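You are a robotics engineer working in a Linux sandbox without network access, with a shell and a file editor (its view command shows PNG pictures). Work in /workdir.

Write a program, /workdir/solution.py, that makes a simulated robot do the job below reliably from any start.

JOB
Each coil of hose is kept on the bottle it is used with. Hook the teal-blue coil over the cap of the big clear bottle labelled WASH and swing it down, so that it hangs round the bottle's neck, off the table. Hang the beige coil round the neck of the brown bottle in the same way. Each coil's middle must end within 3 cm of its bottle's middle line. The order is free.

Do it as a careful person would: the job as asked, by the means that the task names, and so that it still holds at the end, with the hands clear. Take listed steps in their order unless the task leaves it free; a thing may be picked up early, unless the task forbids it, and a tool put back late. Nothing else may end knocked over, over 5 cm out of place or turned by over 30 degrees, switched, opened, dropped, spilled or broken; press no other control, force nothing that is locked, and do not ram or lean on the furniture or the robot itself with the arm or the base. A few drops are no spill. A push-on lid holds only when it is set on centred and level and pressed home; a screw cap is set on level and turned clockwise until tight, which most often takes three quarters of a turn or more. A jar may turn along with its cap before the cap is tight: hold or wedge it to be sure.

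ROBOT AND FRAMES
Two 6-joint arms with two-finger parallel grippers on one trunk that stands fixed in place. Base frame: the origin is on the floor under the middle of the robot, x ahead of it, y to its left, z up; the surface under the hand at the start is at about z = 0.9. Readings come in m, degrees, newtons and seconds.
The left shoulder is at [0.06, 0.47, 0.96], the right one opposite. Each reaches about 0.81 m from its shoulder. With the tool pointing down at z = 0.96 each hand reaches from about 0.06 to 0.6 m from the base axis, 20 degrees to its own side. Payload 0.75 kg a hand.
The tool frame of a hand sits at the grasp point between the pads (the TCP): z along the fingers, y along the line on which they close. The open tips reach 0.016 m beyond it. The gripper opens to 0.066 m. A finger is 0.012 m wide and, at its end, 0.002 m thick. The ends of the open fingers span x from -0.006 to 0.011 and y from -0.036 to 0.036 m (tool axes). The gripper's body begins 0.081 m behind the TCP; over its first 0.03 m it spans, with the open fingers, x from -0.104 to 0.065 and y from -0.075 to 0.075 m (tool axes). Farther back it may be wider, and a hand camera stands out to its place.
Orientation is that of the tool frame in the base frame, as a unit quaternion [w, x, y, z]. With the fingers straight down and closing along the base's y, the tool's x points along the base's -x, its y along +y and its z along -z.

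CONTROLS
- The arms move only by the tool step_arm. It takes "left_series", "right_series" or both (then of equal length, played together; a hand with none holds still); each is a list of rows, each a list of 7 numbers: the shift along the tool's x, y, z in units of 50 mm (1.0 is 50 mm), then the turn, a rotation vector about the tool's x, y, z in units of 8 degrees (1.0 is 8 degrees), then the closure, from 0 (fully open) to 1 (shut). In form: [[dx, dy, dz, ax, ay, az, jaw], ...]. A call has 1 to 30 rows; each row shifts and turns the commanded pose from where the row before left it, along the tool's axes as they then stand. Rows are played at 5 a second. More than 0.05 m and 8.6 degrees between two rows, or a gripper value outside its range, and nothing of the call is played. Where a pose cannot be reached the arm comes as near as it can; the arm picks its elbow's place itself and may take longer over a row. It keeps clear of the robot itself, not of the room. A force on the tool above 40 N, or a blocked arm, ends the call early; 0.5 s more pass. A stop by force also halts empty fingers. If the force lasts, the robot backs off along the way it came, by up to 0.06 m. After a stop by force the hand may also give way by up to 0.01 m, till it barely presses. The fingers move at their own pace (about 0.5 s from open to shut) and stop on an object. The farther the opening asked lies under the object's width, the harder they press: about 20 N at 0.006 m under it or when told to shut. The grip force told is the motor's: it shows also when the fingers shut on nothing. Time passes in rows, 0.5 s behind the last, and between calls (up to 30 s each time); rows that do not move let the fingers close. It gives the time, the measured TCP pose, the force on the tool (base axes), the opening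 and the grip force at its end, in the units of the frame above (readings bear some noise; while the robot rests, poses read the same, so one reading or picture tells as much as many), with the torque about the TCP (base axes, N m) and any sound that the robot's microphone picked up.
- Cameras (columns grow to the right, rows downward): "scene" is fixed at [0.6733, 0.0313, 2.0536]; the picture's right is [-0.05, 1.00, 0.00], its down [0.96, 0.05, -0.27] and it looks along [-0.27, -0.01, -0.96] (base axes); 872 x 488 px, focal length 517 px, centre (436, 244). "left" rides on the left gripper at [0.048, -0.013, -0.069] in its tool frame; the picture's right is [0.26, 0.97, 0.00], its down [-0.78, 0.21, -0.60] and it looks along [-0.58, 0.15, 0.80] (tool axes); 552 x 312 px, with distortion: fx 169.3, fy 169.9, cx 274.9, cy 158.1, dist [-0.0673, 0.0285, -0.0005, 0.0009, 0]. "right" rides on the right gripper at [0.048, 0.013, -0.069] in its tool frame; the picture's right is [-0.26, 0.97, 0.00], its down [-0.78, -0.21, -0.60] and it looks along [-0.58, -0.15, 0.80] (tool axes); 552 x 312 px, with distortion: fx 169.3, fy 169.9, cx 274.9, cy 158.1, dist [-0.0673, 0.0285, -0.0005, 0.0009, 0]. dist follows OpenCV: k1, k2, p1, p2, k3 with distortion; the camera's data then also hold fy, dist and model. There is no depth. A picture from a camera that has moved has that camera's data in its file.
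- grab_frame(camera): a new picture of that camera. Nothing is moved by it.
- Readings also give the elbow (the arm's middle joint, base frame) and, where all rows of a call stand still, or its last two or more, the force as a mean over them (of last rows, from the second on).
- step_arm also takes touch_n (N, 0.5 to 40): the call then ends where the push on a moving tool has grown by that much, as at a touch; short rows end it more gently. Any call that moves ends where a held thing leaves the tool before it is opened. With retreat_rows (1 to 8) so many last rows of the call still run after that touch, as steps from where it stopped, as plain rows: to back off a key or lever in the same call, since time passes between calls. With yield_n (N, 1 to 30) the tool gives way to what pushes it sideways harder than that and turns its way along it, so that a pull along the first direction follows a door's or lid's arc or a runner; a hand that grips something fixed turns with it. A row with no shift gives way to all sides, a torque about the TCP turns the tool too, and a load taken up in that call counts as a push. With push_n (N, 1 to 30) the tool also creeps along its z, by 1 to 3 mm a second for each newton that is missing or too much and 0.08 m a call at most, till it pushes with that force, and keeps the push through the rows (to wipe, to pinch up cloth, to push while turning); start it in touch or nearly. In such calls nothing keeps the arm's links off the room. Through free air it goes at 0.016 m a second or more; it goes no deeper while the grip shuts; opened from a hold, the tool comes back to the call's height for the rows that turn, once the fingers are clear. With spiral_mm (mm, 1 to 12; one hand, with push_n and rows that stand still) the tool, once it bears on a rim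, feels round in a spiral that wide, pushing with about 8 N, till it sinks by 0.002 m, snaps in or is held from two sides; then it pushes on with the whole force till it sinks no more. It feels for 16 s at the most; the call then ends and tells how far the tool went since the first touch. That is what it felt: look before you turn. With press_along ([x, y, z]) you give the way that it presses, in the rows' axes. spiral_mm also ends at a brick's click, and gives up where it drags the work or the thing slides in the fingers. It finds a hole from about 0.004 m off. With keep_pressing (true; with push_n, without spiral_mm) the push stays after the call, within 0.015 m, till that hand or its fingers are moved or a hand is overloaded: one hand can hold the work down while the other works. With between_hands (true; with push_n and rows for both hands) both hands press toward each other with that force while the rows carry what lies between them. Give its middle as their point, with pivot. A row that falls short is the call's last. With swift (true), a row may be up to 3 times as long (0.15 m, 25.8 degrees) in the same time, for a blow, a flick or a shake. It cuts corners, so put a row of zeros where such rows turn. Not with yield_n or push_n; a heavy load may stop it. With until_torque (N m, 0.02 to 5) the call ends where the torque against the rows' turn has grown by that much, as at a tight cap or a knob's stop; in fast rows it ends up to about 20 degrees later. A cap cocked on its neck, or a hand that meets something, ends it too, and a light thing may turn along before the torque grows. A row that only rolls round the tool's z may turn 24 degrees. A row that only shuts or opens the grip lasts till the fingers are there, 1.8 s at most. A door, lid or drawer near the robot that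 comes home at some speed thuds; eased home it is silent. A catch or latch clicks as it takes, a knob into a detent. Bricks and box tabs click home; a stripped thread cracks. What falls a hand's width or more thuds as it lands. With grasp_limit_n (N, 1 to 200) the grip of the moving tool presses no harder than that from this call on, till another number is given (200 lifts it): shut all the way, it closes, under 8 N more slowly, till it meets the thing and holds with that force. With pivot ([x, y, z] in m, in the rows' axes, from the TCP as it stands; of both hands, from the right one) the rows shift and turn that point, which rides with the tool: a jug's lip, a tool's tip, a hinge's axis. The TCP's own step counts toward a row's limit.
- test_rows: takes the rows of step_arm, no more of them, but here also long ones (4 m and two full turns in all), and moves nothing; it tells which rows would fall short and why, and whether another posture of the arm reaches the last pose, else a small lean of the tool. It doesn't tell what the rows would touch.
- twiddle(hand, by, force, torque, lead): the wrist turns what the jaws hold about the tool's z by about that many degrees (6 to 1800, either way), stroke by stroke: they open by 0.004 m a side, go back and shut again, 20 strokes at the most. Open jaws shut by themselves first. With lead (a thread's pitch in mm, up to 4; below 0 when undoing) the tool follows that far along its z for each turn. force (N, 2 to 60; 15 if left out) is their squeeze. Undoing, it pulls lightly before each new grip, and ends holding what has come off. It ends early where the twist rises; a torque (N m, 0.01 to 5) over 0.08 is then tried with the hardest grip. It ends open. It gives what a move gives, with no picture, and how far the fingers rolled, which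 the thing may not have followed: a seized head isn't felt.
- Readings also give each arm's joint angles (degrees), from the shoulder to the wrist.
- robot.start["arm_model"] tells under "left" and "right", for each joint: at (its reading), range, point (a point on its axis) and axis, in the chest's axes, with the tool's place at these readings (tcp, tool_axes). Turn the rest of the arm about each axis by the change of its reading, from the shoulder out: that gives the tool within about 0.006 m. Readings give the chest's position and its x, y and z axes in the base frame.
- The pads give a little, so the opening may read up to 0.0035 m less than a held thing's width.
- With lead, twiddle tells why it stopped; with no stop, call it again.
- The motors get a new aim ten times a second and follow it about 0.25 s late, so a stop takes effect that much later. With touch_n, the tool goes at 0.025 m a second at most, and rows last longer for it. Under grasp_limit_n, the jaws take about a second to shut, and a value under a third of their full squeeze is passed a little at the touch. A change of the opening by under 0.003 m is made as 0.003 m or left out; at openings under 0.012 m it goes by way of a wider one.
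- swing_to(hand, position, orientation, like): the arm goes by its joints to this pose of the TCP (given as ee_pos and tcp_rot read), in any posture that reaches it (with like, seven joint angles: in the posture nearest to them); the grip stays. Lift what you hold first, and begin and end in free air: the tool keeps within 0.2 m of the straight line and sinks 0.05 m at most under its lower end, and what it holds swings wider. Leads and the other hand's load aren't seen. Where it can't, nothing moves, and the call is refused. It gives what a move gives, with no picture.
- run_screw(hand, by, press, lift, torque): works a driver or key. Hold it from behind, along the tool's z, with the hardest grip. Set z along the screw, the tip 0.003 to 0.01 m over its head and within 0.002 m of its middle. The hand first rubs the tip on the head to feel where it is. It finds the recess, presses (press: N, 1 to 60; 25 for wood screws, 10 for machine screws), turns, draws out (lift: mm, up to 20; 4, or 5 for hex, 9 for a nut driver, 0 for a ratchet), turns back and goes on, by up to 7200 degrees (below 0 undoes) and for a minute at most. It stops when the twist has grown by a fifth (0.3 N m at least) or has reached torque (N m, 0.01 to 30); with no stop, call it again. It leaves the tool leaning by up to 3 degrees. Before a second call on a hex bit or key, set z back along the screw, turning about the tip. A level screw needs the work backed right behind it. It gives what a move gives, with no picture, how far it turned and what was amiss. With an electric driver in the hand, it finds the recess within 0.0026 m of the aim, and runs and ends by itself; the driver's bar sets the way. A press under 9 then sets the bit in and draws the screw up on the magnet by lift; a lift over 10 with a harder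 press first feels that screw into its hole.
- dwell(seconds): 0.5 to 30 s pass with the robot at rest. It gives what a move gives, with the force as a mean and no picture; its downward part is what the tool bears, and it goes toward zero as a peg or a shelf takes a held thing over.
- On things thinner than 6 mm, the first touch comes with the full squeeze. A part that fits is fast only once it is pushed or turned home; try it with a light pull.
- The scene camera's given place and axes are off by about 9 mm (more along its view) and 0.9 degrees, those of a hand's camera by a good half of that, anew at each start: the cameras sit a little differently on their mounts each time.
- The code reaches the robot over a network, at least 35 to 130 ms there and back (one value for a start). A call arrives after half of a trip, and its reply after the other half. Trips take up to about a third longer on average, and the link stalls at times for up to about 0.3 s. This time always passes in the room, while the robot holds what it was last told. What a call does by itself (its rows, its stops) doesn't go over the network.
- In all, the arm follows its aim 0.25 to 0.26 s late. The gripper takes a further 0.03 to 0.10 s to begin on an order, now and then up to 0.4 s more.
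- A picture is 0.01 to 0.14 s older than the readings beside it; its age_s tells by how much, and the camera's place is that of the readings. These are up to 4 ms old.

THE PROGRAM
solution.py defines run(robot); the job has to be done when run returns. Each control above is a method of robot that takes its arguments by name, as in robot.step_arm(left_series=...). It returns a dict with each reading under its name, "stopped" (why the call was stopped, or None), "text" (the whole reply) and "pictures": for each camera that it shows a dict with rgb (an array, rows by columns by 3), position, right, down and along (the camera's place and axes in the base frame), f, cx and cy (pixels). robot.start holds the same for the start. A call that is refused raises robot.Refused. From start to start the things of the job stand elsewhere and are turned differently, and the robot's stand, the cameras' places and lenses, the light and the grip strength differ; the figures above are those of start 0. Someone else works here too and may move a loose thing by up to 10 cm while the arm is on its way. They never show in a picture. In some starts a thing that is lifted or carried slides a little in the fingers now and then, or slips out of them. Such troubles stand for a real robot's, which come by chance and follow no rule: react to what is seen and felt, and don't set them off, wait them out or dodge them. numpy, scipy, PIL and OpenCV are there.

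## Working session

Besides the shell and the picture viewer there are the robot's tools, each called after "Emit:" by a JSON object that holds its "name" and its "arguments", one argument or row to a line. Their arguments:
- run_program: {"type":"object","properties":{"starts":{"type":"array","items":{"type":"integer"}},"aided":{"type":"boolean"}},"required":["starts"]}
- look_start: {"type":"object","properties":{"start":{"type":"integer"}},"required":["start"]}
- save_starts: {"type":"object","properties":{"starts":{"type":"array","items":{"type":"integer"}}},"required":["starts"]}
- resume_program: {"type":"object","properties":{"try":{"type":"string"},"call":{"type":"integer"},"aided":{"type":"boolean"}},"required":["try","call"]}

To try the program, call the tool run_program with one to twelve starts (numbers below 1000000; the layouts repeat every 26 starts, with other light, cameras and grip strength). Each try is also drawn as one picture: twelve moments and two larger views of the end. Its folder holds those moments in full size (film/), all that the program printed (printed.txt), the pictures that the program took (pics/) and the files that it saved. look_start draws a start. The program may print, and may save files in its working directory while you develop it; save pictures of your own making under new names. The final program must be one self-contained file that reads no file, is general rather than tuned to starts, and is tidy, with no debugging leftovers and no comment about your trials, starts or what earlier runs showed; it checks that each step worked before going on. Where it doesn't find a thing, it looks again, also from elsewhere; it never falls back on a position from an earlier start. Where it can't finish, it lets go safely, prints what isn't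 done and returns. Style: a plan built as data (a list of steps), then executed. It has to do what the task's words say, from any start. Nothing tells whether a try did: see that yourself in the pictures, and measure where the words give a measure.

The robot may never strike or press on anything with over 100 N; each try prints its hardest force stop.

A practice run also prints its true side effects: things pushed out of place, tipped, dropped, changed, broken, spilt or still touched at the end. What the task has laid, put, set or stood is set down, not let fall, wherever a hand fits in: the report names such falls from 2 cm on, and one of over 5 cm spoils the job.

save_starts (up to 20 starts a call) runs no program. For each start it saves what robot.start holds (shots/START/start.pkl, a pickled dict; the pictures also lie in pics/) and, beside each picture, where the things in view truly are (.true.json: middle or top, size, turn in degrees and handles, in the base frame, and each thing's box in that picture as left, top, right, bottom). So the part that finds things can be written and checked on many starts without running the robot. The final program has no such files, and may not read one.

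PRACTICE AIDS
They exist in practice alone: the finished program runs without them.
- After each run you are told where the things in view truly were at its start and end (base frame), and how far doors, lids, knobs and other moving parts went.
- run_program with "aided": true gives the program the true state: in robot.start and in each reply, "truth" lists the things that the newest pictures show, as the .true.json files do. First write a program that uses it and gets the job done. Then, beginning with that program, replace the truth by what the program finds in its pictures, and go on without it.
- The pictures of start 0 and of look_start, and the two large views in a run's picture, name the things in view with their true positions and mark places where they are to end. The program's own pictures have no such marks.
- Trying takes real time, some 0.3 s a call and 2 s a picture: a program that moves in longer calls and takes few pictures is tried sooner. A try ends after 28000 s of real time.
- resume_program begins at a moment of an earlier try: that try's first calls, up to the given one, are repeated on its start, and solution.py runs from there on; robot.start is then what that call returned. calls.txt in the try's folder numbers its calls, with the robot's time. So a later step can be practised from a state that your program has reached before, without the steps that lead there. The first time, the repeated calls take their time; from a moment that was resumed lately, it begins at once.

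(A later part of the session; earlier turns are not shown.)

```bash
cd /workdir && cat src/p5_plan.py
```

```text
# ---------------------------------------------------------------- choosing poses and paths

GRASP_OPENING, GRIP_OPENING, RELEASE_GAIN = 0.04, 0.015, 0.008
TIP_GAP = 0.003     # between the fingertips and the bench at a grasp
HOVER = 0.05        # height over the grasp from which the hand goes straight down
LIFT = 0.025        # and to which it lifts the coil straight up
JOINT_EASE = np.array([15, 15, 26, 15, 25, 14]) * DEG
# Grips as side, pitch and splay. Only with the hand's camera uppermost does it see a held coil well.
HANGING_GRIPS = grid([-1, 1], [0, 15, 24, 32, 39], [0]) * [1, DEG, DEG]
FETCHING_GRIPS = grid([-1, 1], [-48, -40, -30, -15, 0, 15, 30, 39], [0, 10, 20, 30]) * [1, DEG, DEG]
OVER, HOOKED, SWINGING, SEATED = range(4)


def strain(joints):
    """The cost of a posture near the ends of the joints' ranges."""
    spare = np.minimum(joints - JOINT_LOW, JOINT_HIGH - joints)
    return np.sum(4 * np.maximum(1 - spare / JOINT_EASE, 0) ** 2 + 100 * (spare < 0), -1) + 0.15 * joints[..., 3] ** 2


def cheapest(quick_cost, further_cost, chunk=64):
    """Index and sum of the least costs; the further one is worked out only where it can matter."""
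    order = np.argsort(quick_cost)
    best, least = order[0], np.inf
    for first in range(0, len(order), chunk):
        batch = order[first:first + chunk]
        if quick_cost[batch[0]] >= min(least, 2 * TOO_COSTLY):
            break
        total = quick_cost[batch] + further_cost(batch)
        if total.min() < least:
            best, least = batch[np.argmin(total)], total.min()
    return best, least


def spins(step):
    angles = np.arange(0, 360, step) * DEG
    return Pose(np.zeros((len(angles), 3)), about(2, angles))


def wall_grip(side, pitch, splay):
    """The tool in a coil's frame, one finger inside the ring and one outside, on the x axis.
    It is pitched along the wall, and splayed outward where the arm would not reach otherwise."""
    axes = about(1, splay) @ np.array([[0, side, 0], [side, 0, 0], [0, 0, -1]]) @ about(1, pitch)
    middle = PINCH * [1, 1, 0]
    tips = np.vstack([finger_points(GRASP_OPENING, s)[:5] for s in (-1, 1)]) - middle
    depth = ((tips @ axes[2]).min() + COIL_REST - TIP_GAP) / axes[2, 2]
    return Pose([COIL_RADIUS, 0, 0] - axes @ (middle + depth * UP), axes)


@cache
def swings(bottle):
    """Ways to hook a coil over the cap and swing it down: its four poses over the bottle's foot,
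    with the fingers on the x axis, and their costs. It ends a little toward the fingers, which
    leaves them room beside the cap, with its other side on the shoulder."""
    tilt, raised, offset = grid(np.array([12, 20, 28]) * DEG, np.array([0, -60, 60, -120, 120]) * DEG,
                                [0.002, 0.005, 0.008, 0.012]).T
    hooked = tilt[:, None] * np.c_[np.sin(raised), -np.cos(raised), 0 * tilt]
    seated = np.outer(offset / COIL_RADIUS, [0, 1, 0])
    dip, ahead = COIL_RADIUS * np.sin(tilt), np.maximum(offset, 0.005)
    seat = COIL_SEAT + 2.6 * offset
    hook = np.maximum(seat + offset + dip + 0.004, bottle.top - 0.025)
    keys = [(ahead, bottle.top + dip + 0.032, hooked), (ahead, hook, hooked),
            ((ahead + offset) / 2, (hook + seat) / 2, (hooked + seated) / 2), (offset, seat, seated)]
    poses = Pose(np.stack([np.c_[x, 0 * x, z] for x, z, _ in keys], 1), np.stack([turn(v) for *_, v in keys], 1))
    return poses, (tilt / DEG - 20) ** 2 / 40 + 0.6 * raised ** 2 + (offset / 0.01) ** 2


def choose_swing(room, arm, held, bottle, start, step=10):
    """The best way, in the bottle's frame, to hang a coil that sits so in the hand, and its cost."""
    poses, costs = swings(bottle)
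    sight = arm.sight(GRIP_OPENING, held)
    costs = costs + 2 * (1 - sight.share_shown((held @ poses[:, OVER].inverse()).carry(bottle.marks)))
    poses = pairings(spins(step), poses)
    tools = room.poses[bottle] @ poses @ held.inverse()
    joints = arm.joints_for(tools)
    costs = (np.tile(costs, 360 // step) + strain(joints).max(1) + room.ill_luck(tools[:, HOOKED])
             + 0.4 * np.abs(joints[:, OVER] - start).max(1))
    best, cost = cheapest(costs, lambda batch: room.hazard(arm, joints[batch], GRIP_OPENING + RELEASE_GAIN,
                                                           near=[bottle]).max(1))
    return poses[best], cost


@dataclass
class Grasp:
    arm: Arm
    tool: Pose      # in the coil's frame
    held: Pose      # how the coil will sit in the hand once the pads have squared it
    cost: float
    hangs: bool = False


def grasps(room, coil, grips):
    """For each arm and grip that can take the coil, the best place on its wall."""
    for arm in room.arms:
        sight = arm.sight(GRASP_OPENING)
        for side, pitch, splay in grips:
            tools = spins(10) @ wall_grip(side, pitch, splay)
            down = room.poses[coil] @ tools
            joints = np.stack([arm.joints_for(down.shifted(height * UP)) for height in (0, HOVER)], 1)
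            shown = sight.share_shown(tools[0].shifted(LIFT * UP).inverse().carry(coil.marks))
            costs = (strain(joints).max(1) + room.ill_luck(down.shifted(LIFT * UP))
                     + 4 * (1 - shown) ** 2 + 4 * (pitch - 20 * DEG) ** 2 + (splay / (8 * DEG)) ** 2)
            best, cost = cheapest(costs, lambda batch: room.hazard(arm, joints[batch], GRASP_OPENING, near=[coil]).max(1), 12)
            if cost < TOO_COSTLY:
                squared = wall_grip(side, pitch, 0).shifted(GRASP_OPENING / 2 * np.sin(splay) * UP)
                yield Grasp(arm, tools[best], squared.inverse(), cost)


def choose_grasp(room, coil, bottle):
    """The best grasp for taking the coil and hanging it; failing that, for fetching it to a better place."""
    def hanging_cost(batch):
        grasp = options[batch[0]]
        start = grasp.arm.joints_for(room.poses[coil] @ grasp.tool)
        return np.array([choose_swing(room.without(coil), grasp.arm, grasp.held, bottle, start, 15)[1]])

    if options := [grasp for grasp in grasps(room, coil, HANGING_GRIPS) if grasp.cost < TOO_COSTLY / 2]:
        best, cost = cheapest(np.array([grasp.cost for grasp in options]), hanging_cost, 1)
        if cost < TOO_COSTLY:
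            return replace(options[best], hangs=True)
    if options := list(grasps(room, coil, FETCHING_GRIPS)):
        return min(options, key=lambda grasp: grasp.cost)
    raise Setback(f"no hand can get at the {coil.name}")


def lowest(arm, joints, opening, held):
    centres, radii = arm.balls(joints, opening, held)
    return (centres[..., 2] - radii)[..., :-len(ARM_BALLS)].min(-1)


def vantage(room, arm, bottle, around, doubt):
    """Joint angles, near the tool pose `around` and safely high, from which both the hand's camera
    and the scene camera see the cap, even if it is `doubt` away from where it is thought to be."""
    span, tilts = np.linspace(-0.09, 0.09, 7), np.array([-30, -15, 0, 15, 30]) * DEG
    moves = grid(span, span, [0, 0.02, 0.045], tilts, tilts)
    tools = Pose(around.p + moves[:, :3], turn(np.c_[moves[:, 3:], 0 * moves[:, 0]]) @ around.R)
    joints = arm.joints_for(tools)
    marks = room.poses[bottle].carry(np.vstack([bottle.marks, ring_points(0.025 + doubt, 16, bottle.top)]))
    shown = arm.sight(arm.opening, arm.held).share_shown(tools.inverse().carry(marks))
    cap = marks.mean(0)
    skyward = unit(np.array(room.robot.start["pictures"]["scene"]["position"]) - cap)

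    def further(batch):
        centres, radii = arm.balls(joints[batch], arm.opening, arm.held)
        aside = (np.linalg.norm(np.cross(centres - cap, skyward), axis=-1) - radii).min(-1)
        return (room.hazard(arm, joints[batch], arm.opening, arm.held) + 400 * doubt * ramp(aside, 0.05, 0)
                + 100 * (lowest(arm, joints[batch], arm.opening, arm.held) < SAFE_Z))

    best, cost = cheapest(strain(joints) + room.ill_luck(tools) + 25 * (1 - shown)
                          + np.sum((moves / [0.07, 0.07, 0.05, 0.4, 0.4]) ** 2, 1), further)
    if cost > 2 * TOO_COSTLY:
        raise Setback(f"the {arm.side} hand cannot get a look at the {bottle.name}")
    return joints[best]


def choose_berth(room, grasp, bottle):
    """A tool pose that lays the held coil on bare bench, well clear of everything, where an arm that
    reaches the bottle can take it anew."""
    def stretch(arm, places):
        return (np.maximum(np.linalg.norm((places - arm.shoulder)[..., :2], axis=-1) - 0.5, 0) / 0.07) ** 2

    arm = grasp.arm
    berths = shifts(np.arange(room.depths[0] + 0.05, max(room.depths[1], OPEN_DEPTH), 0.025),
                    np.arange(-0.45, 0.46, 0.025), [BENCH_Z + COIL_REST + 0.002])
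    skirt = berths.carry(ring_points(0.075, 12))
    costs = (20 * room.clutter_at(skirt).max(1) + np.linalg.norm((berths.p - arm.tool.p)[:, :2], axis=1) / 0.1
             + np.min([stretch(other, berths.p) + stretch(other, room.poses[bottle].p) for other in room.arms], 0))
    for thing, pose in room.poses.items():
        costs += squeeze(thing.distance((skirt - pose.p) @ pose.R).min(1), 0.07)
    tools = pairings(berths, spins(15) @ grasp.held.inverse())
    joints = np.stack([arm.joints_for(tools.shifted(height * UP)) for height in (0, HOVER)], 1)
    best, cost = cheapest(np.repeat(costs, 24) + strain(joints).max(1) + room.ill_luck(tools),
                          lambda batch: room.hazard(arm, joints[batch], GRASP_OPENING).max(1))
    if cost > 2 * TOO_COSTLY:
        raise Setback("there is no free place to lay the coil down")
    return tools[best]


def route(room, arm, start, end, near=()):
    """A joint path in three legs: up till the hand is above the caps, across, and down.
    Up and down it keeps as straight as the arm's reach and the things about let it."""
    opening, held = arm.opening, arm.held
    ends = np.array([start, end])
    tools, bottoms = arm.tool_at(ends), lowest(arm, ends, opening, held)
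    depths = np.maximum(SAFE_Z - bottoms, 0)
    tops = ends - np.outer(depths / np.linalg.norm(tools.p - arm.shoulder, axis=1), np.eye(6)[1])
    up, down = np.ceil(depths / 0.025).astype(int)
    across = 1 + int(np.abs(tops[1] - tops[0]).max() / (12 * DEG) + length(tools.p[1] - tools.p[0]) / 0.06)
    knots = np.cumsum([0, up + 1e-6, across, down + 1e-6])

    def along(*values):
        return make_interp_spline(knots, np.array(values), k=1)(np.arange(up + across + down + 1))

    path = along(start, *tops, end)
    floor, firm = along(min(bottoms[0], SAFE_Z), SAFE_Z, SAFE_Z, min(bottoms[1], SAFE_Z))[1:-1], along(1, 0, 0, 1)[1:-1] ** 2
    line, axes = along(*tools.p[[0, 0, 1, 1]])[1:-1], along(*tools.R[[0, 0, 1, 1]])[1:-1]

    def cost(joints):
        tool = arm.tool_at(joints)
        tilt = 0 if held is None else np.maximum((tool @ held).lean - 25 * DEG, 0)
        return (room.hazard(arm, joints, opening, held, near) + 0.3 * strain(np.clip(joints, JOINT_LOW, JOINT_HIGH))
                + (np.maximum(floor - lowest(arm, joints, opening, held), 0) / 0.006) ** 2
                + (firm + 0.03) * np.sum((tool.p - line)[..., :2] ** 2, -1) / 0.015 ** 2
                + firm * np.sum((tool.R - axes) ** 2, (-1, -2)) / 0.2 ** 2 + (tilt / (10 * DEG)) ** 2)

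    def objective(flat):
        path[1:-1] = flat.reshape(-1, 6)
        costs = cost(path[1:-1] + 1e-4 * np.eye(7, 6, -1)[:, None])
        steps = np.diff(path, axis=0) * stiffness
        slope = (costs[1:] - costs[0]).T / 1e-4 - 2 * stiffness * np.diff(steps, axis=0)
        return costs[0].sum() + np.sum(steps ** 2), slope.ravel()

    stiffness = np.array([14, 14, 10, 7, 7, 5])
    if len(path) > 2:
        bounds = list(zip(JOINT_LOW, JOINT_HIGH)) * (len(path) - 2)
        path[1:-1] = minimize(objective, path[1:-1].ravel(), jac=True, method="L-BFGS-B", bounds=bounds,
                              options={"maxiter": 150, "maxfun": 250}).x.reshape(-1, 6)
    hazards = room.hazard(arm, np.linspace(path[:-1], path[1:], 3), opening, held, near)
    if hazards.max() > max(TOO_COSTLY, 1.2 * hazards[0, 0] + 5):
        raise Setback(f"the {arm.side} arm finds no clear way")
    return path[:up + 1], path[up + 1:up + across + 1], path[up + across + 1:]
```

```bash
cd /workdir && cat src/p6_job.py src/dev.py; cat tmp/all.py tmp/rec.py
```

```text
# ---------------------------------------------------------------- the job

LOOKOUTS = np.array([(15, 0, 70, 0, 85, 0), (55, 0, 70, 0, 85, 0), (45, -8, 76, 0, 108, 0)]) * DEG  # of the right arm
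TRIES_IN_A_GRIP, SETBACKS_FOR_A_COIL, TRIES_TO_WIND_UP = 4, 14, 4


class Job:
    """The steps. Each takes the coil and its bottle, and raises Setback if it has not worked."""

    def __init__(self, robot):
        self.arms = [Arm(robot, side) for side in ("left", "right")]
        self.room = Room(robot, self.arms)
        self.gauged = False
        self.grasp = self.swing = None
        self.way_in = []
        self.tries_left = 0     # at hanging the coil in its present grip

    def _travel(self, joints, near=(), stay_high=False):
        legs = route(self.room, self.arm, self.arm.joints, joints, near)
        self.arm.move(np.vstack(legs[:2] if stay_high else legs))

    def _use(self, arm):
        if arm is not self.arm:
            self.park()
            self.arm = arm

    def _check_room(self, anchor=None):
        if changed := self.room.survey(anchor):
            raise Setback(f"the {changed[0].name} is no longer where it was")

    def _measure(self, thing):
        """Place the thing by the empty hand's camera, and bring the scene camera into line with that."""
        arm, room = self.arm, self.room
        before, seen = room.poses[thing], room.sight(thing, arm.view())
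        pose = seen and standing(thing, seen, 0.025)
        if thing in COILS and seen:
            pose = arm.level(seen, thing.rest) if pose else aloft(seen)
        if pose is None:
            room.lose(thing)
            raise Setback(f"the {thing.name} does not show in the hand's camera")
        room.place(thing, pose)
        self._check_room(thing)
        if length(pose.p - before.p) > 0.05:
            raise Setback(f"the {thing.name} is no longer where it was")

    def _line_up(self, bottle, needed):
        """Measure the held coil, and the bottle against it: by the scene camera where that sees both,
        else by the hand's. Gives the angle by which the coil has slipped."""
        room, view = self.room, self.arm.view()
        slip = measure_in_hand(self.arm, view)
        self._check_room()
        if room.aimed and bottle in room.in_view:
            return slip
        before, seen = room.poses[bottle], room.sight(bottle, view)
        pose = seen and standing(bottle, seen, 0.025)
        if pose is None:
            if bottle not in room.in_view and (needed or view.share_shown(before.carry(bottle.marks)) > 0.9):
                room.lose(bottle)
                raise Setback(f"the {bottle.name} does not show under the coil")
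        elif not (room.aimed and bottle in room.overseen and length(pose.p - before.p) < 0.012):
            if room.place(bottle, pose):
                raise Setback(f"the {bottle.name} is no longer where it was")
        return slip

    def _clear(self, tool, opening, near):
        """This tool pose, if the arm can take it without touching anything."""
        if self.room.hazard(self.arm, self.arm.joints_for(tool)[None], opening, near=[near])[0] > TOO_COSTLY:
            raise Setback(f"the {self.arm.side} hand has no room by the {near.name}")
        return tool

    def _over_coil(self, coil, height):
        pose = self.room.poses[coil]
        return self._clear((pose @ self.grasp.tool).shifted(height * pose.axis), GRASP_OPENING, coil)

    def _hanging(self, bottle, key):
        return self._clear(self.room.poses[bottle] @ self.swing[key] @ self.arm.held.inverse(), self.arm.opening, bottle)

    def _plan_swing(self, coil, bottle):
        self.swing, cost = choose_swing(self.room, self.arm, self.arm.held, bottle, self.arm.joints)
        if cost > TOO_COSTLY:
            self.tries_left = 0
            raise Setback(f"the {coil.name} cannot be hung in this grip")

    def find(self, coil, bottle):
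        """Look by the scene camera, and by the hands' cameras for what it does not show."""
        room = self.room
        lookouts = list(product([self.arm] if self.arm.load else self.arms, LOOKOUTS))
        room.survey()
        while missing := [thing for thing in (bottle, coil) if thing in room.lost and thing is not self.arm.load]:
            if not lookouts:
                raise Setback(f"the {missing[0].name} is not to be seen")
            arm, joints = lookouts.pop(0)
            self._use(arm)
            self._travel(joints * [-np.sign(arm.shoulder[1]), 1, 1, 1, 1, 1])
            view = arm.view()
            for thing in missing:
                if seen := room.sight(thing, view):
                    if pose := standing(thing, seen, 0.04) or (thing in COILS and aloft(seen)):
                        room.place(thing, pose)
            room.survey()

    def gauge(self, coil, bottle):
        """Before a hand first goes down among the things, put the scene camera right from safe height."""
        if not self.gauged:
            cap = self.room.poses[bottle].p + bottle.top * UP
            self._use(min(self.arms, key=lambda arm: length(cap - arm.shoulder)))
            x, y, _ = outward = unit((cap - self.arm.shoulder) * [1, 1, 0])
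            around = Pose(cap + 0.06 * (UP - outward), about(2, np.arctan2(y, x)) @ about(1, np.pi))
            self._travel(vantage(self.room, self.arm, bottle, around, 0.025))
            self._measure(bottle)
            self.gauged = True

    def approach(self, coil, bottle):
        self.grasp = choose_grasp(self.room, coil, bottle)
        self._use(self.grasp.arm)
        self.arm.set_opening(GRASP_OPENING)
        self._travel(self.arm.joints_for(self._over_coil(coil, HOVER)), [coil], stay_high=True)
        self._check_room()
        self._travel(self.arm.joints_for(self._over_coil(coil, HOVER)), [coil])
        self._measure(coil)

    def take(self, coil, bottle):
        """Straddle the coil's wall and shut the fingers on it."""
        arm = self.arm
        if length(arm.tool.p - self._over_coil(coil, HOVER).p) > 0.012:
            arm.glide(self._over_coil(coil, HOVER))
        arm.glide(self._over_coil(coil, 0.03))
        self._measure(coil)
        arm.glide(self._over_coil(coil, 0.02), self._over_coil(coil, 0.01))
        arm.glide(self._over_coil(coil, 0))
        arm.set_opening(0)
        if not arm.grips_wall:
            raise Setback(f"the fingers have missed the {coil.name}")
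        arm.hold(coil, self.grasp.held)
        self.room.lose(coil)
        del self.room.poses[coil]
        self.tries_left = TRIES_IN_A_GRIP * self.grasp.hangs

    def lift(self, coil, bottle):
        self.arm.glide(self.arm.tool.shifted(LIFT * UP), tolerance=0.008)
        if not self.grasp.hangs:
            raise Setback(f"the {coil.name} has to be laid in a better place and taken anew")
        measure_in_hand(self.arm, self.arm.view())
        self._check_room()

    def carry(self, coil, bottle):
        """Bring the coil high up beside its bottle's cap, where the cameras see both."""
        self._plan_swing(coil, bottle)
        self._travel(vantage(self.room, self.arm, bottle, self._hanging(bottle, OVER), 0.01))
        self._line_up(bottle, needed=True)

    def poise(self, coil, bottle):
        """Hold the coil tilted over the cap; if it has slipped on the way, find a new way to hang it."""
        for _ in range(3):
            self._plan_swing(coil, bottle)
            self._travel(self.arm.joints_for(self._hanging(bottle, OVER)), [bottle])
            if self._line_up(bottle, needed=False) < 6 * DEG:
                return
        raise Setback(f"the {coil.name} does not keep still in the fingers")

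    def hook(self, coil, bottle):
        """Lower the tilted coil till its low side is behind the cap."""
        for key in (OVER, HOOKED):
            self.arm.glide(self._hanging(bottle, key))
        if measure_in_hand(self.arm, self.arm.view()) > 20 * DEG:
            raise Setback(f"the {coil.name} has been turned aside on its way over the cap")

    def swing_down(self, coil, bottle):
        poses = [self._hanging(bottle, key) for key in (HOOKED, SWINGING, SEATED)]
        self.arm.glide(*poses[1:], tolerance=0.004)
        self.way_in = [self.arm.joints_for(pose) for pose in poses[:2]]

    def let_go(self, coil, bottle):
        """Open just enough, and draw the fingers out the way they came."""
        arm = self.arm
        arm.hold(None, None)
        self.room.poses[coil] = self.room.seat(bottle)
        arm.set_opening(arm.opening + RELEASE_GAIN + 0.002)
        arm.move(np.array(self.way_in[::-1]), 0.3, 0.008)

    def park(self, coil=None, bottle=None):
        if np.abs(self.arm.joints - self.arm.home).max() > 5 * DEG:
            self._travel(self.arm.home, COILS + BOTTLES)

    def verify(self, coil, bottle):
        self.find(coil, bottle)
        if not self.room.hangs(coil, bottle):
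            raise Setback(f"the {coil.name} does not hang on the {bottle.name}")

    def back_off(self, coil, bottle):
        """Go straight up from wherever the hand is."""
        rising = route(self.room, self.arm, self.arm.joints, self.arm.joints, COILS + BOTTLES)[0]
        if len(rising) > 1:
            self.arm.move(rising, 0.6, 0.01)

    def lay_down(self, coil, bottle):
        """Set the held coil on the bench, with the hand as it was when it took it."""
        arm = self.arm
        berth = choose_berth(self.room, self.grasp, bottle)
        hover = arm.joints_for(berth.shifted(HOVER * UP))
        self._travel(hover, stay_high=True)
        self._check_room()
        self._travel(hover)
        arm.glide(berth.shifted(0.015 * UP))
        arm.glide(berth, tolerance=0.012)
        arm.hold(None, None)
        self.room.poses[coil] = aloft(berth @ self.grasp.held)
        arm.set_opening(GRASP_OPENING)
        arm.glide(berth.shifted(HOVER * UP), tolerance=0.008)

    def remedy(self, give_up):
        """The actions that take a coil's task up again after a setback, or wind it up safely."""
        self.room.mishaps.append(self.arm.tool)
        self.tries_left -= 1
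        if not self.arm.grips_wall:
            self.arm.hold(None, None)
        if self.arm.load and self.tries_left > 0 and not give_up:
            return (Job.back_off, Job.find) + HANG + FINISH
        clear_away = (Job.back_off,) + (Job.lay_down,) * bool(self.arm.load) + (Job.park,)
        return clear_away if give_up else clear_away + TAKE + HANG + FINISH


TAKE = (Job.find, Job.gauge, Job.approach, Job.take, Job.lift)
HANG = (Job.carry, Job.poise, Job.hook, Job.swing_down, Job.let_go)
FINISH = (Job.park, Job.verify)


@dataclass(frozen=True)
class Step:
    action: callable
    coil: Thing
    bottle: Thing


def make_plan():
    """Hang one coil after the other, then see that both still hang."""
    return ([Step(action, *pair) for pair in PAIRS for action in TAKE + HANG + FINISH]
            + [Step(Job.verify, *pair) for pair in PAIRS])


def execute(job, plan, refused):
    pending, setbacks = list(plan), Counter()
    while pending:
        step = pending.pop(0)
        if step.action in TAKE[1:] + HANG and job.room.hangs(step.coil, step.bottle):
            continue
        try:
            step.action(job, step.coil, step.bottle)
        except (Setback, refused) as setback:
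            print(f"{step.action.__name__}: {setback}")
            setbacks[step.coil] += 1
            overdrawn = setbacks[step.coil] - SETBACKS_FOR_A_COIL
            remedy = job.remedy(give_up=overdrawn >= 0) if overdrawn < TRIES_TO_WIND_UP else ()
            pending = ([Step(action, step.coil, step.bottle) for action in remedy]
                       + list(dropwhile(lambda later: later.coil is step.coil, pending)))


def run(robot):
    job = Job(robot)
    execute(job, make_plan(), robot.Refused)
    for coil, bottle in PAIRS:
        if job.room.hangs(coil, bottle):
            offset = length((job.room.poses[coil].p - job.room.poses[bottle].p)[:2])
            print(f"Done: the {coil.name} hangs on the {bottle.name}, {1000 * offset:.0f} mm from its middle line.")
        else:
            print(f"Not done: the {coil.name} does not hang on the {bottle.name}.")


# ================= development harness
import pickle, time, traceback, json
np.set_printoptions(suppress=True, linewidth=250)
_LOG = open("dev.txt", "w")
_S = dict(n=0, truth=None, job=None, views=[], calls=[], t=0)
def _p(*a): print(*a, file=_LOG, flush=True)
def _mm(v): return np.round(np.asarray(v) * 1000, 1).tolist()
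def _true(thing, near):
    name = {TEAL_COIL: "tied hose coil", BEIGE_COIL: "tied hose coil", WASH_BOTTLE: "bottle cap", BROWN_BOTTLE: "bottle cap"}[thing]
    c = [t for t in _S["truth"] or [] if t["name"] == name]
    return min(c, key=lambda t: length(np.array(t["centre"]) - near), default=None)
def _err(thing, pose):
    p = pose.p + {WASH_BOTTLE: 0.199, BROWN_BOTTLE: 0.213}.get(thing, 0) * pose.axis
    t = _true(thing, p)
    return f"at {np.round(p, 3).tolist()} lean {pose.lean / DEG:.1f}" + (f" ERR {_mm(p - t['centre'])} truetilt {t['tilt']}" if t else "")
class _Robot:
    def __init__(s, r): s.r = r; s.start = r.start; s.Refused = r.Refused
    def grab_frame(s, camera):
        o = s.r.grab_frame(camera=camera); _S["truth"] = o.get("truth") or _S["truth"]; _S["pic"] = o["pictures"][camera]; _S["n"] += 1; _S["cam"] = camera
        return o
    def step_arm(s, **k):
        o = s.r.step_arm(**k); h = list(k)[0].split("_")[0]; _S["t"] = o["time_s"]
        a = [x for x in _S["job"].arms if x.side == h][0]
        _S["calls"].append(dict(side=h, rows=k[h + "_series"], aim=a.aim.copy(), heading=a.heading.copy(), r={x: y for x, y in o.items() if x not in ("pictures", "truth")}))
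        ex = [l for l in o["text"].split("\n") if not l.startswith(("left_", "right_", "chest", "time", "left joints allow", "right joints allow"))]
        _p(f"      call {h} t={o['time_s']} rows={len(k[h + '_series'])} p={o[h + '_ee_pos']} F={length(o[h + '_wrist_force']):.0f} gap={o[h + '_finger_gap']}", ex or "")
        return o
_fit0, _locate0, _mih0, _measure0, _move0, _survey0, _cg0, _cs0 = fit, locate, measure_in_hand, Room.measure, Arm.move, Room.survey, choose_grasp, choose_swing
def _rec(view, thing, pose, tag):
    _S["views"].append(dict(n=_S["n"], cam=_S["cam"], pic=_S["pic"], pose=(view.pose.p, view.pose.R), white=view.white, hidden=np.packbits(view.hidden), thing=thing.name,
                            seen=None if pose is None else (pose.p, pose.R), tag=tag, truth=_S["truth"], t=_S["t"]))
def fit(view, thing, pose, slack):
    o = _fit0(view, thing, pose, slack); _S.setdefault("fits", []).append(o); return o
def _best():
    f = max(_S.get("fits") or [None], key=lambda f: f.score if f else 0); _S["fits"] = []
    return (f"score {f.score:.2f} (sup {f.support:.2f} shown {f.shown:.2f} n {f.count})" if f else "nofit")
def locate(view, thing, guess, slack, elsewhere=()):
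    _S["fits"] = []; o = _locate0(view, thing, guess, slack, elsewhere); b = _best(); _rec(view, thing, o, "locate")
    if _S["cam"] != "scene" or o is None or guess is None or length(o.p - guess.p) > 0.012:
        _p(f"    pic{_S['n']} {_S['cam']} {thing.name}: {b}", _err(thing, o) if o is not None else "NOT FOUND")
    return o
def measure_in_hand(arm, coil, view):
    _S["fits"] = []; h0 = arm.held; hid = view.hidden
    try: _mih0(arm, coil, view)
    finally:
        v = copy(view); v.hidden = hid; _rec(v, coil, arm.tool @ arm.held, "hand")
        _p(f"    pic{_S['n']} in hand: {_best()} {_err(coil, arm.tool @ arm.held)} change {_mm(arm.held.p - h0.p)} {np.round(turn_vector(h0.R.T @ arm.held.R) / DEG, 1)} pinch {_mm((arm.held.inverse() @ Pose(PINCH)).p)}")
def _measure(s, arm, thing, view):
    o = _measure0(s, arm, thing, view)
    if o: _p(f"      -> {_err(thing, s.poses[thing])} skew {np.round(turn_vector(arm.skew) / DEG, 1)} lift {arm.lift * 1000:.1f}")
    return o
def _move(s, path, pace=1.0, tolerance=0.004):
    try: _move0(s, path, pace, tolerance)
    finally: _p(f"     move miss {_mm(s.tool.p - s.tool_at(path[-1]).p)} q {np.round(s.joints / DEG)}")
def choose_grasp(room, coil, bottle):
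    g = _cg0(room, coil, bottle); t = g.tool; a = np.arctan2(t.p[1], t.p[0]); R = about(2, -a) @ t.R
    _p(f"    grasp {g.arm.side} side{np.sign(R[0,1]):+.0f} pitch{np.degrees(np.arctan2(t.R[2,0],-t.R[2,2])):+.0f} splay{np.degrees(np.arcsin(abs(t.R[2,1]))):.0f} a{a/DEG:+.0f} cost{g.cost:.1f}")
    return g
def choose_swing(room, arm, held, bottle, step=10):
    sw, c = _cs0(room, arm, held, bottle, step)
    if step == 10: _p(f"    swing cost {c:.1f} tilt {sw[0].lean / DEG:.0f} up {(sw[0].R.T @ UP)[:2].round(2)} off {length(sw.p[3, :2]) * 1000:.0f}")
    return sw, c
Room.measure, Arm.move = _measure, _move
def _wrap(f):
    def g(job, coil=None, bottle=None):
        _p(f"== {f.__name__} {coil.name if coil else ''} t={_S['t']} cpu={time.process_time() - _S['c0']:.0f}")
        try: return f(job, coil, bottle)
        except Setback as e: _p("!! SETBACK", e); raise
    g.__name__ = f.__name__
    return g
for _n, _f in list(vars(Job).items()):
    if callable(_f) and not _n.startswith("_") and _n != "remedy": setattr(Job, _n, _wrap(_f))
TAKE, HANG, FINISH = (tuple(getattr(Job, f.__name__) for f in x) for x in (TAKE, HANG, FINISH))
_init0, _run0 = Job.__init__, run
def _init(s, robot): _init0(s, robot); _S["job"] = s; _p("mounts", [_mm(a.eye.pose.p - a.given_mount.p) for a in s.arms])
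Job.__init__ = _init
def run(robot):
    _S["c0"] = time.process_time()
    try: _run0(_Robot(robot))
    except Exception: traceback.print_exc(); _p(traceback.format_exc())
    pickle.dump(dict(views=_S["views"], calls=_S["calls"]), open("dev.pkl", "wb"))
exec(open('tmp/lib1.py').read()); exec(''.join(open(f'src/{n}.py').read() for n in('p1_geometry','p2_vision','p3_arm','p4_room','p5_plan'))); exec(open('tmp/viz.py').read())
import time
np.set_printoptions(suppress=True,linewidth=200)
class Rb:
    def __init__(s,k): s.start,s.T=load(k)
    def grab_frame(s,camera): return s.start
def truthposes(T):
    cs=sorted([t for t in T if 'coil' in t['name']],key=lambda t:-t['centre'][1])+[[t for t in T if t['name']==n][0] for n in('media bottle','reagent bottle')]
    return {th:Pose(np.r_[c['centre'][:2],th.rest]) for th,c in zip(COILS+BOTTLES,cs)}
def descr(g):
    t=g.tool; a=np.arctan2(t.p[1],t.p[0]); R=about(2,-a)@t.R
    return f"{g.arm.side} side{np.sign(R[0,1]):+.0f} pitch{np.degrees(np.arctan2(t.R[2,0],-t.R[2,2])):+.0f} splay{np.degrees(np.arcsin(abs(t.R[2,1]))):.0f} a{a/DEG:+.0f} cost{g.cost:.1f}"
import pickle,glob
TH={t.name:t for t in COILS+BOTTLES}
def recs(run): return pickle.load(open(f'{run}/dev.pkl','rb'))['views']
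def mkview(v):
    w=View(v['pic'],v['white']); w.pose=Pose(*v['pose']); w.hidden=np.unpackbits(v['hidden'])[:w.hidden.size].reshape(w.hidden.shape).copy(); return w
def truep(v,th,near):
    name='tied hose coil' if th in COILS else 'bottle cap'; h={WASH_BOTTLE:.199,BROWN_BOTTLE:.213}.get(th,0)
    c=[t for t in v['truth'] or [] if t['name']==name and (th in COILS or abs(t['centre'][2]-.9-h)<.004)]
    t=min(c,key=lambda t:length(np.array(t['centre'])-near-h*UP),default=None)
    return None if t is None else (np.array(t['centre'])-h*UP,t['tilt'])
```

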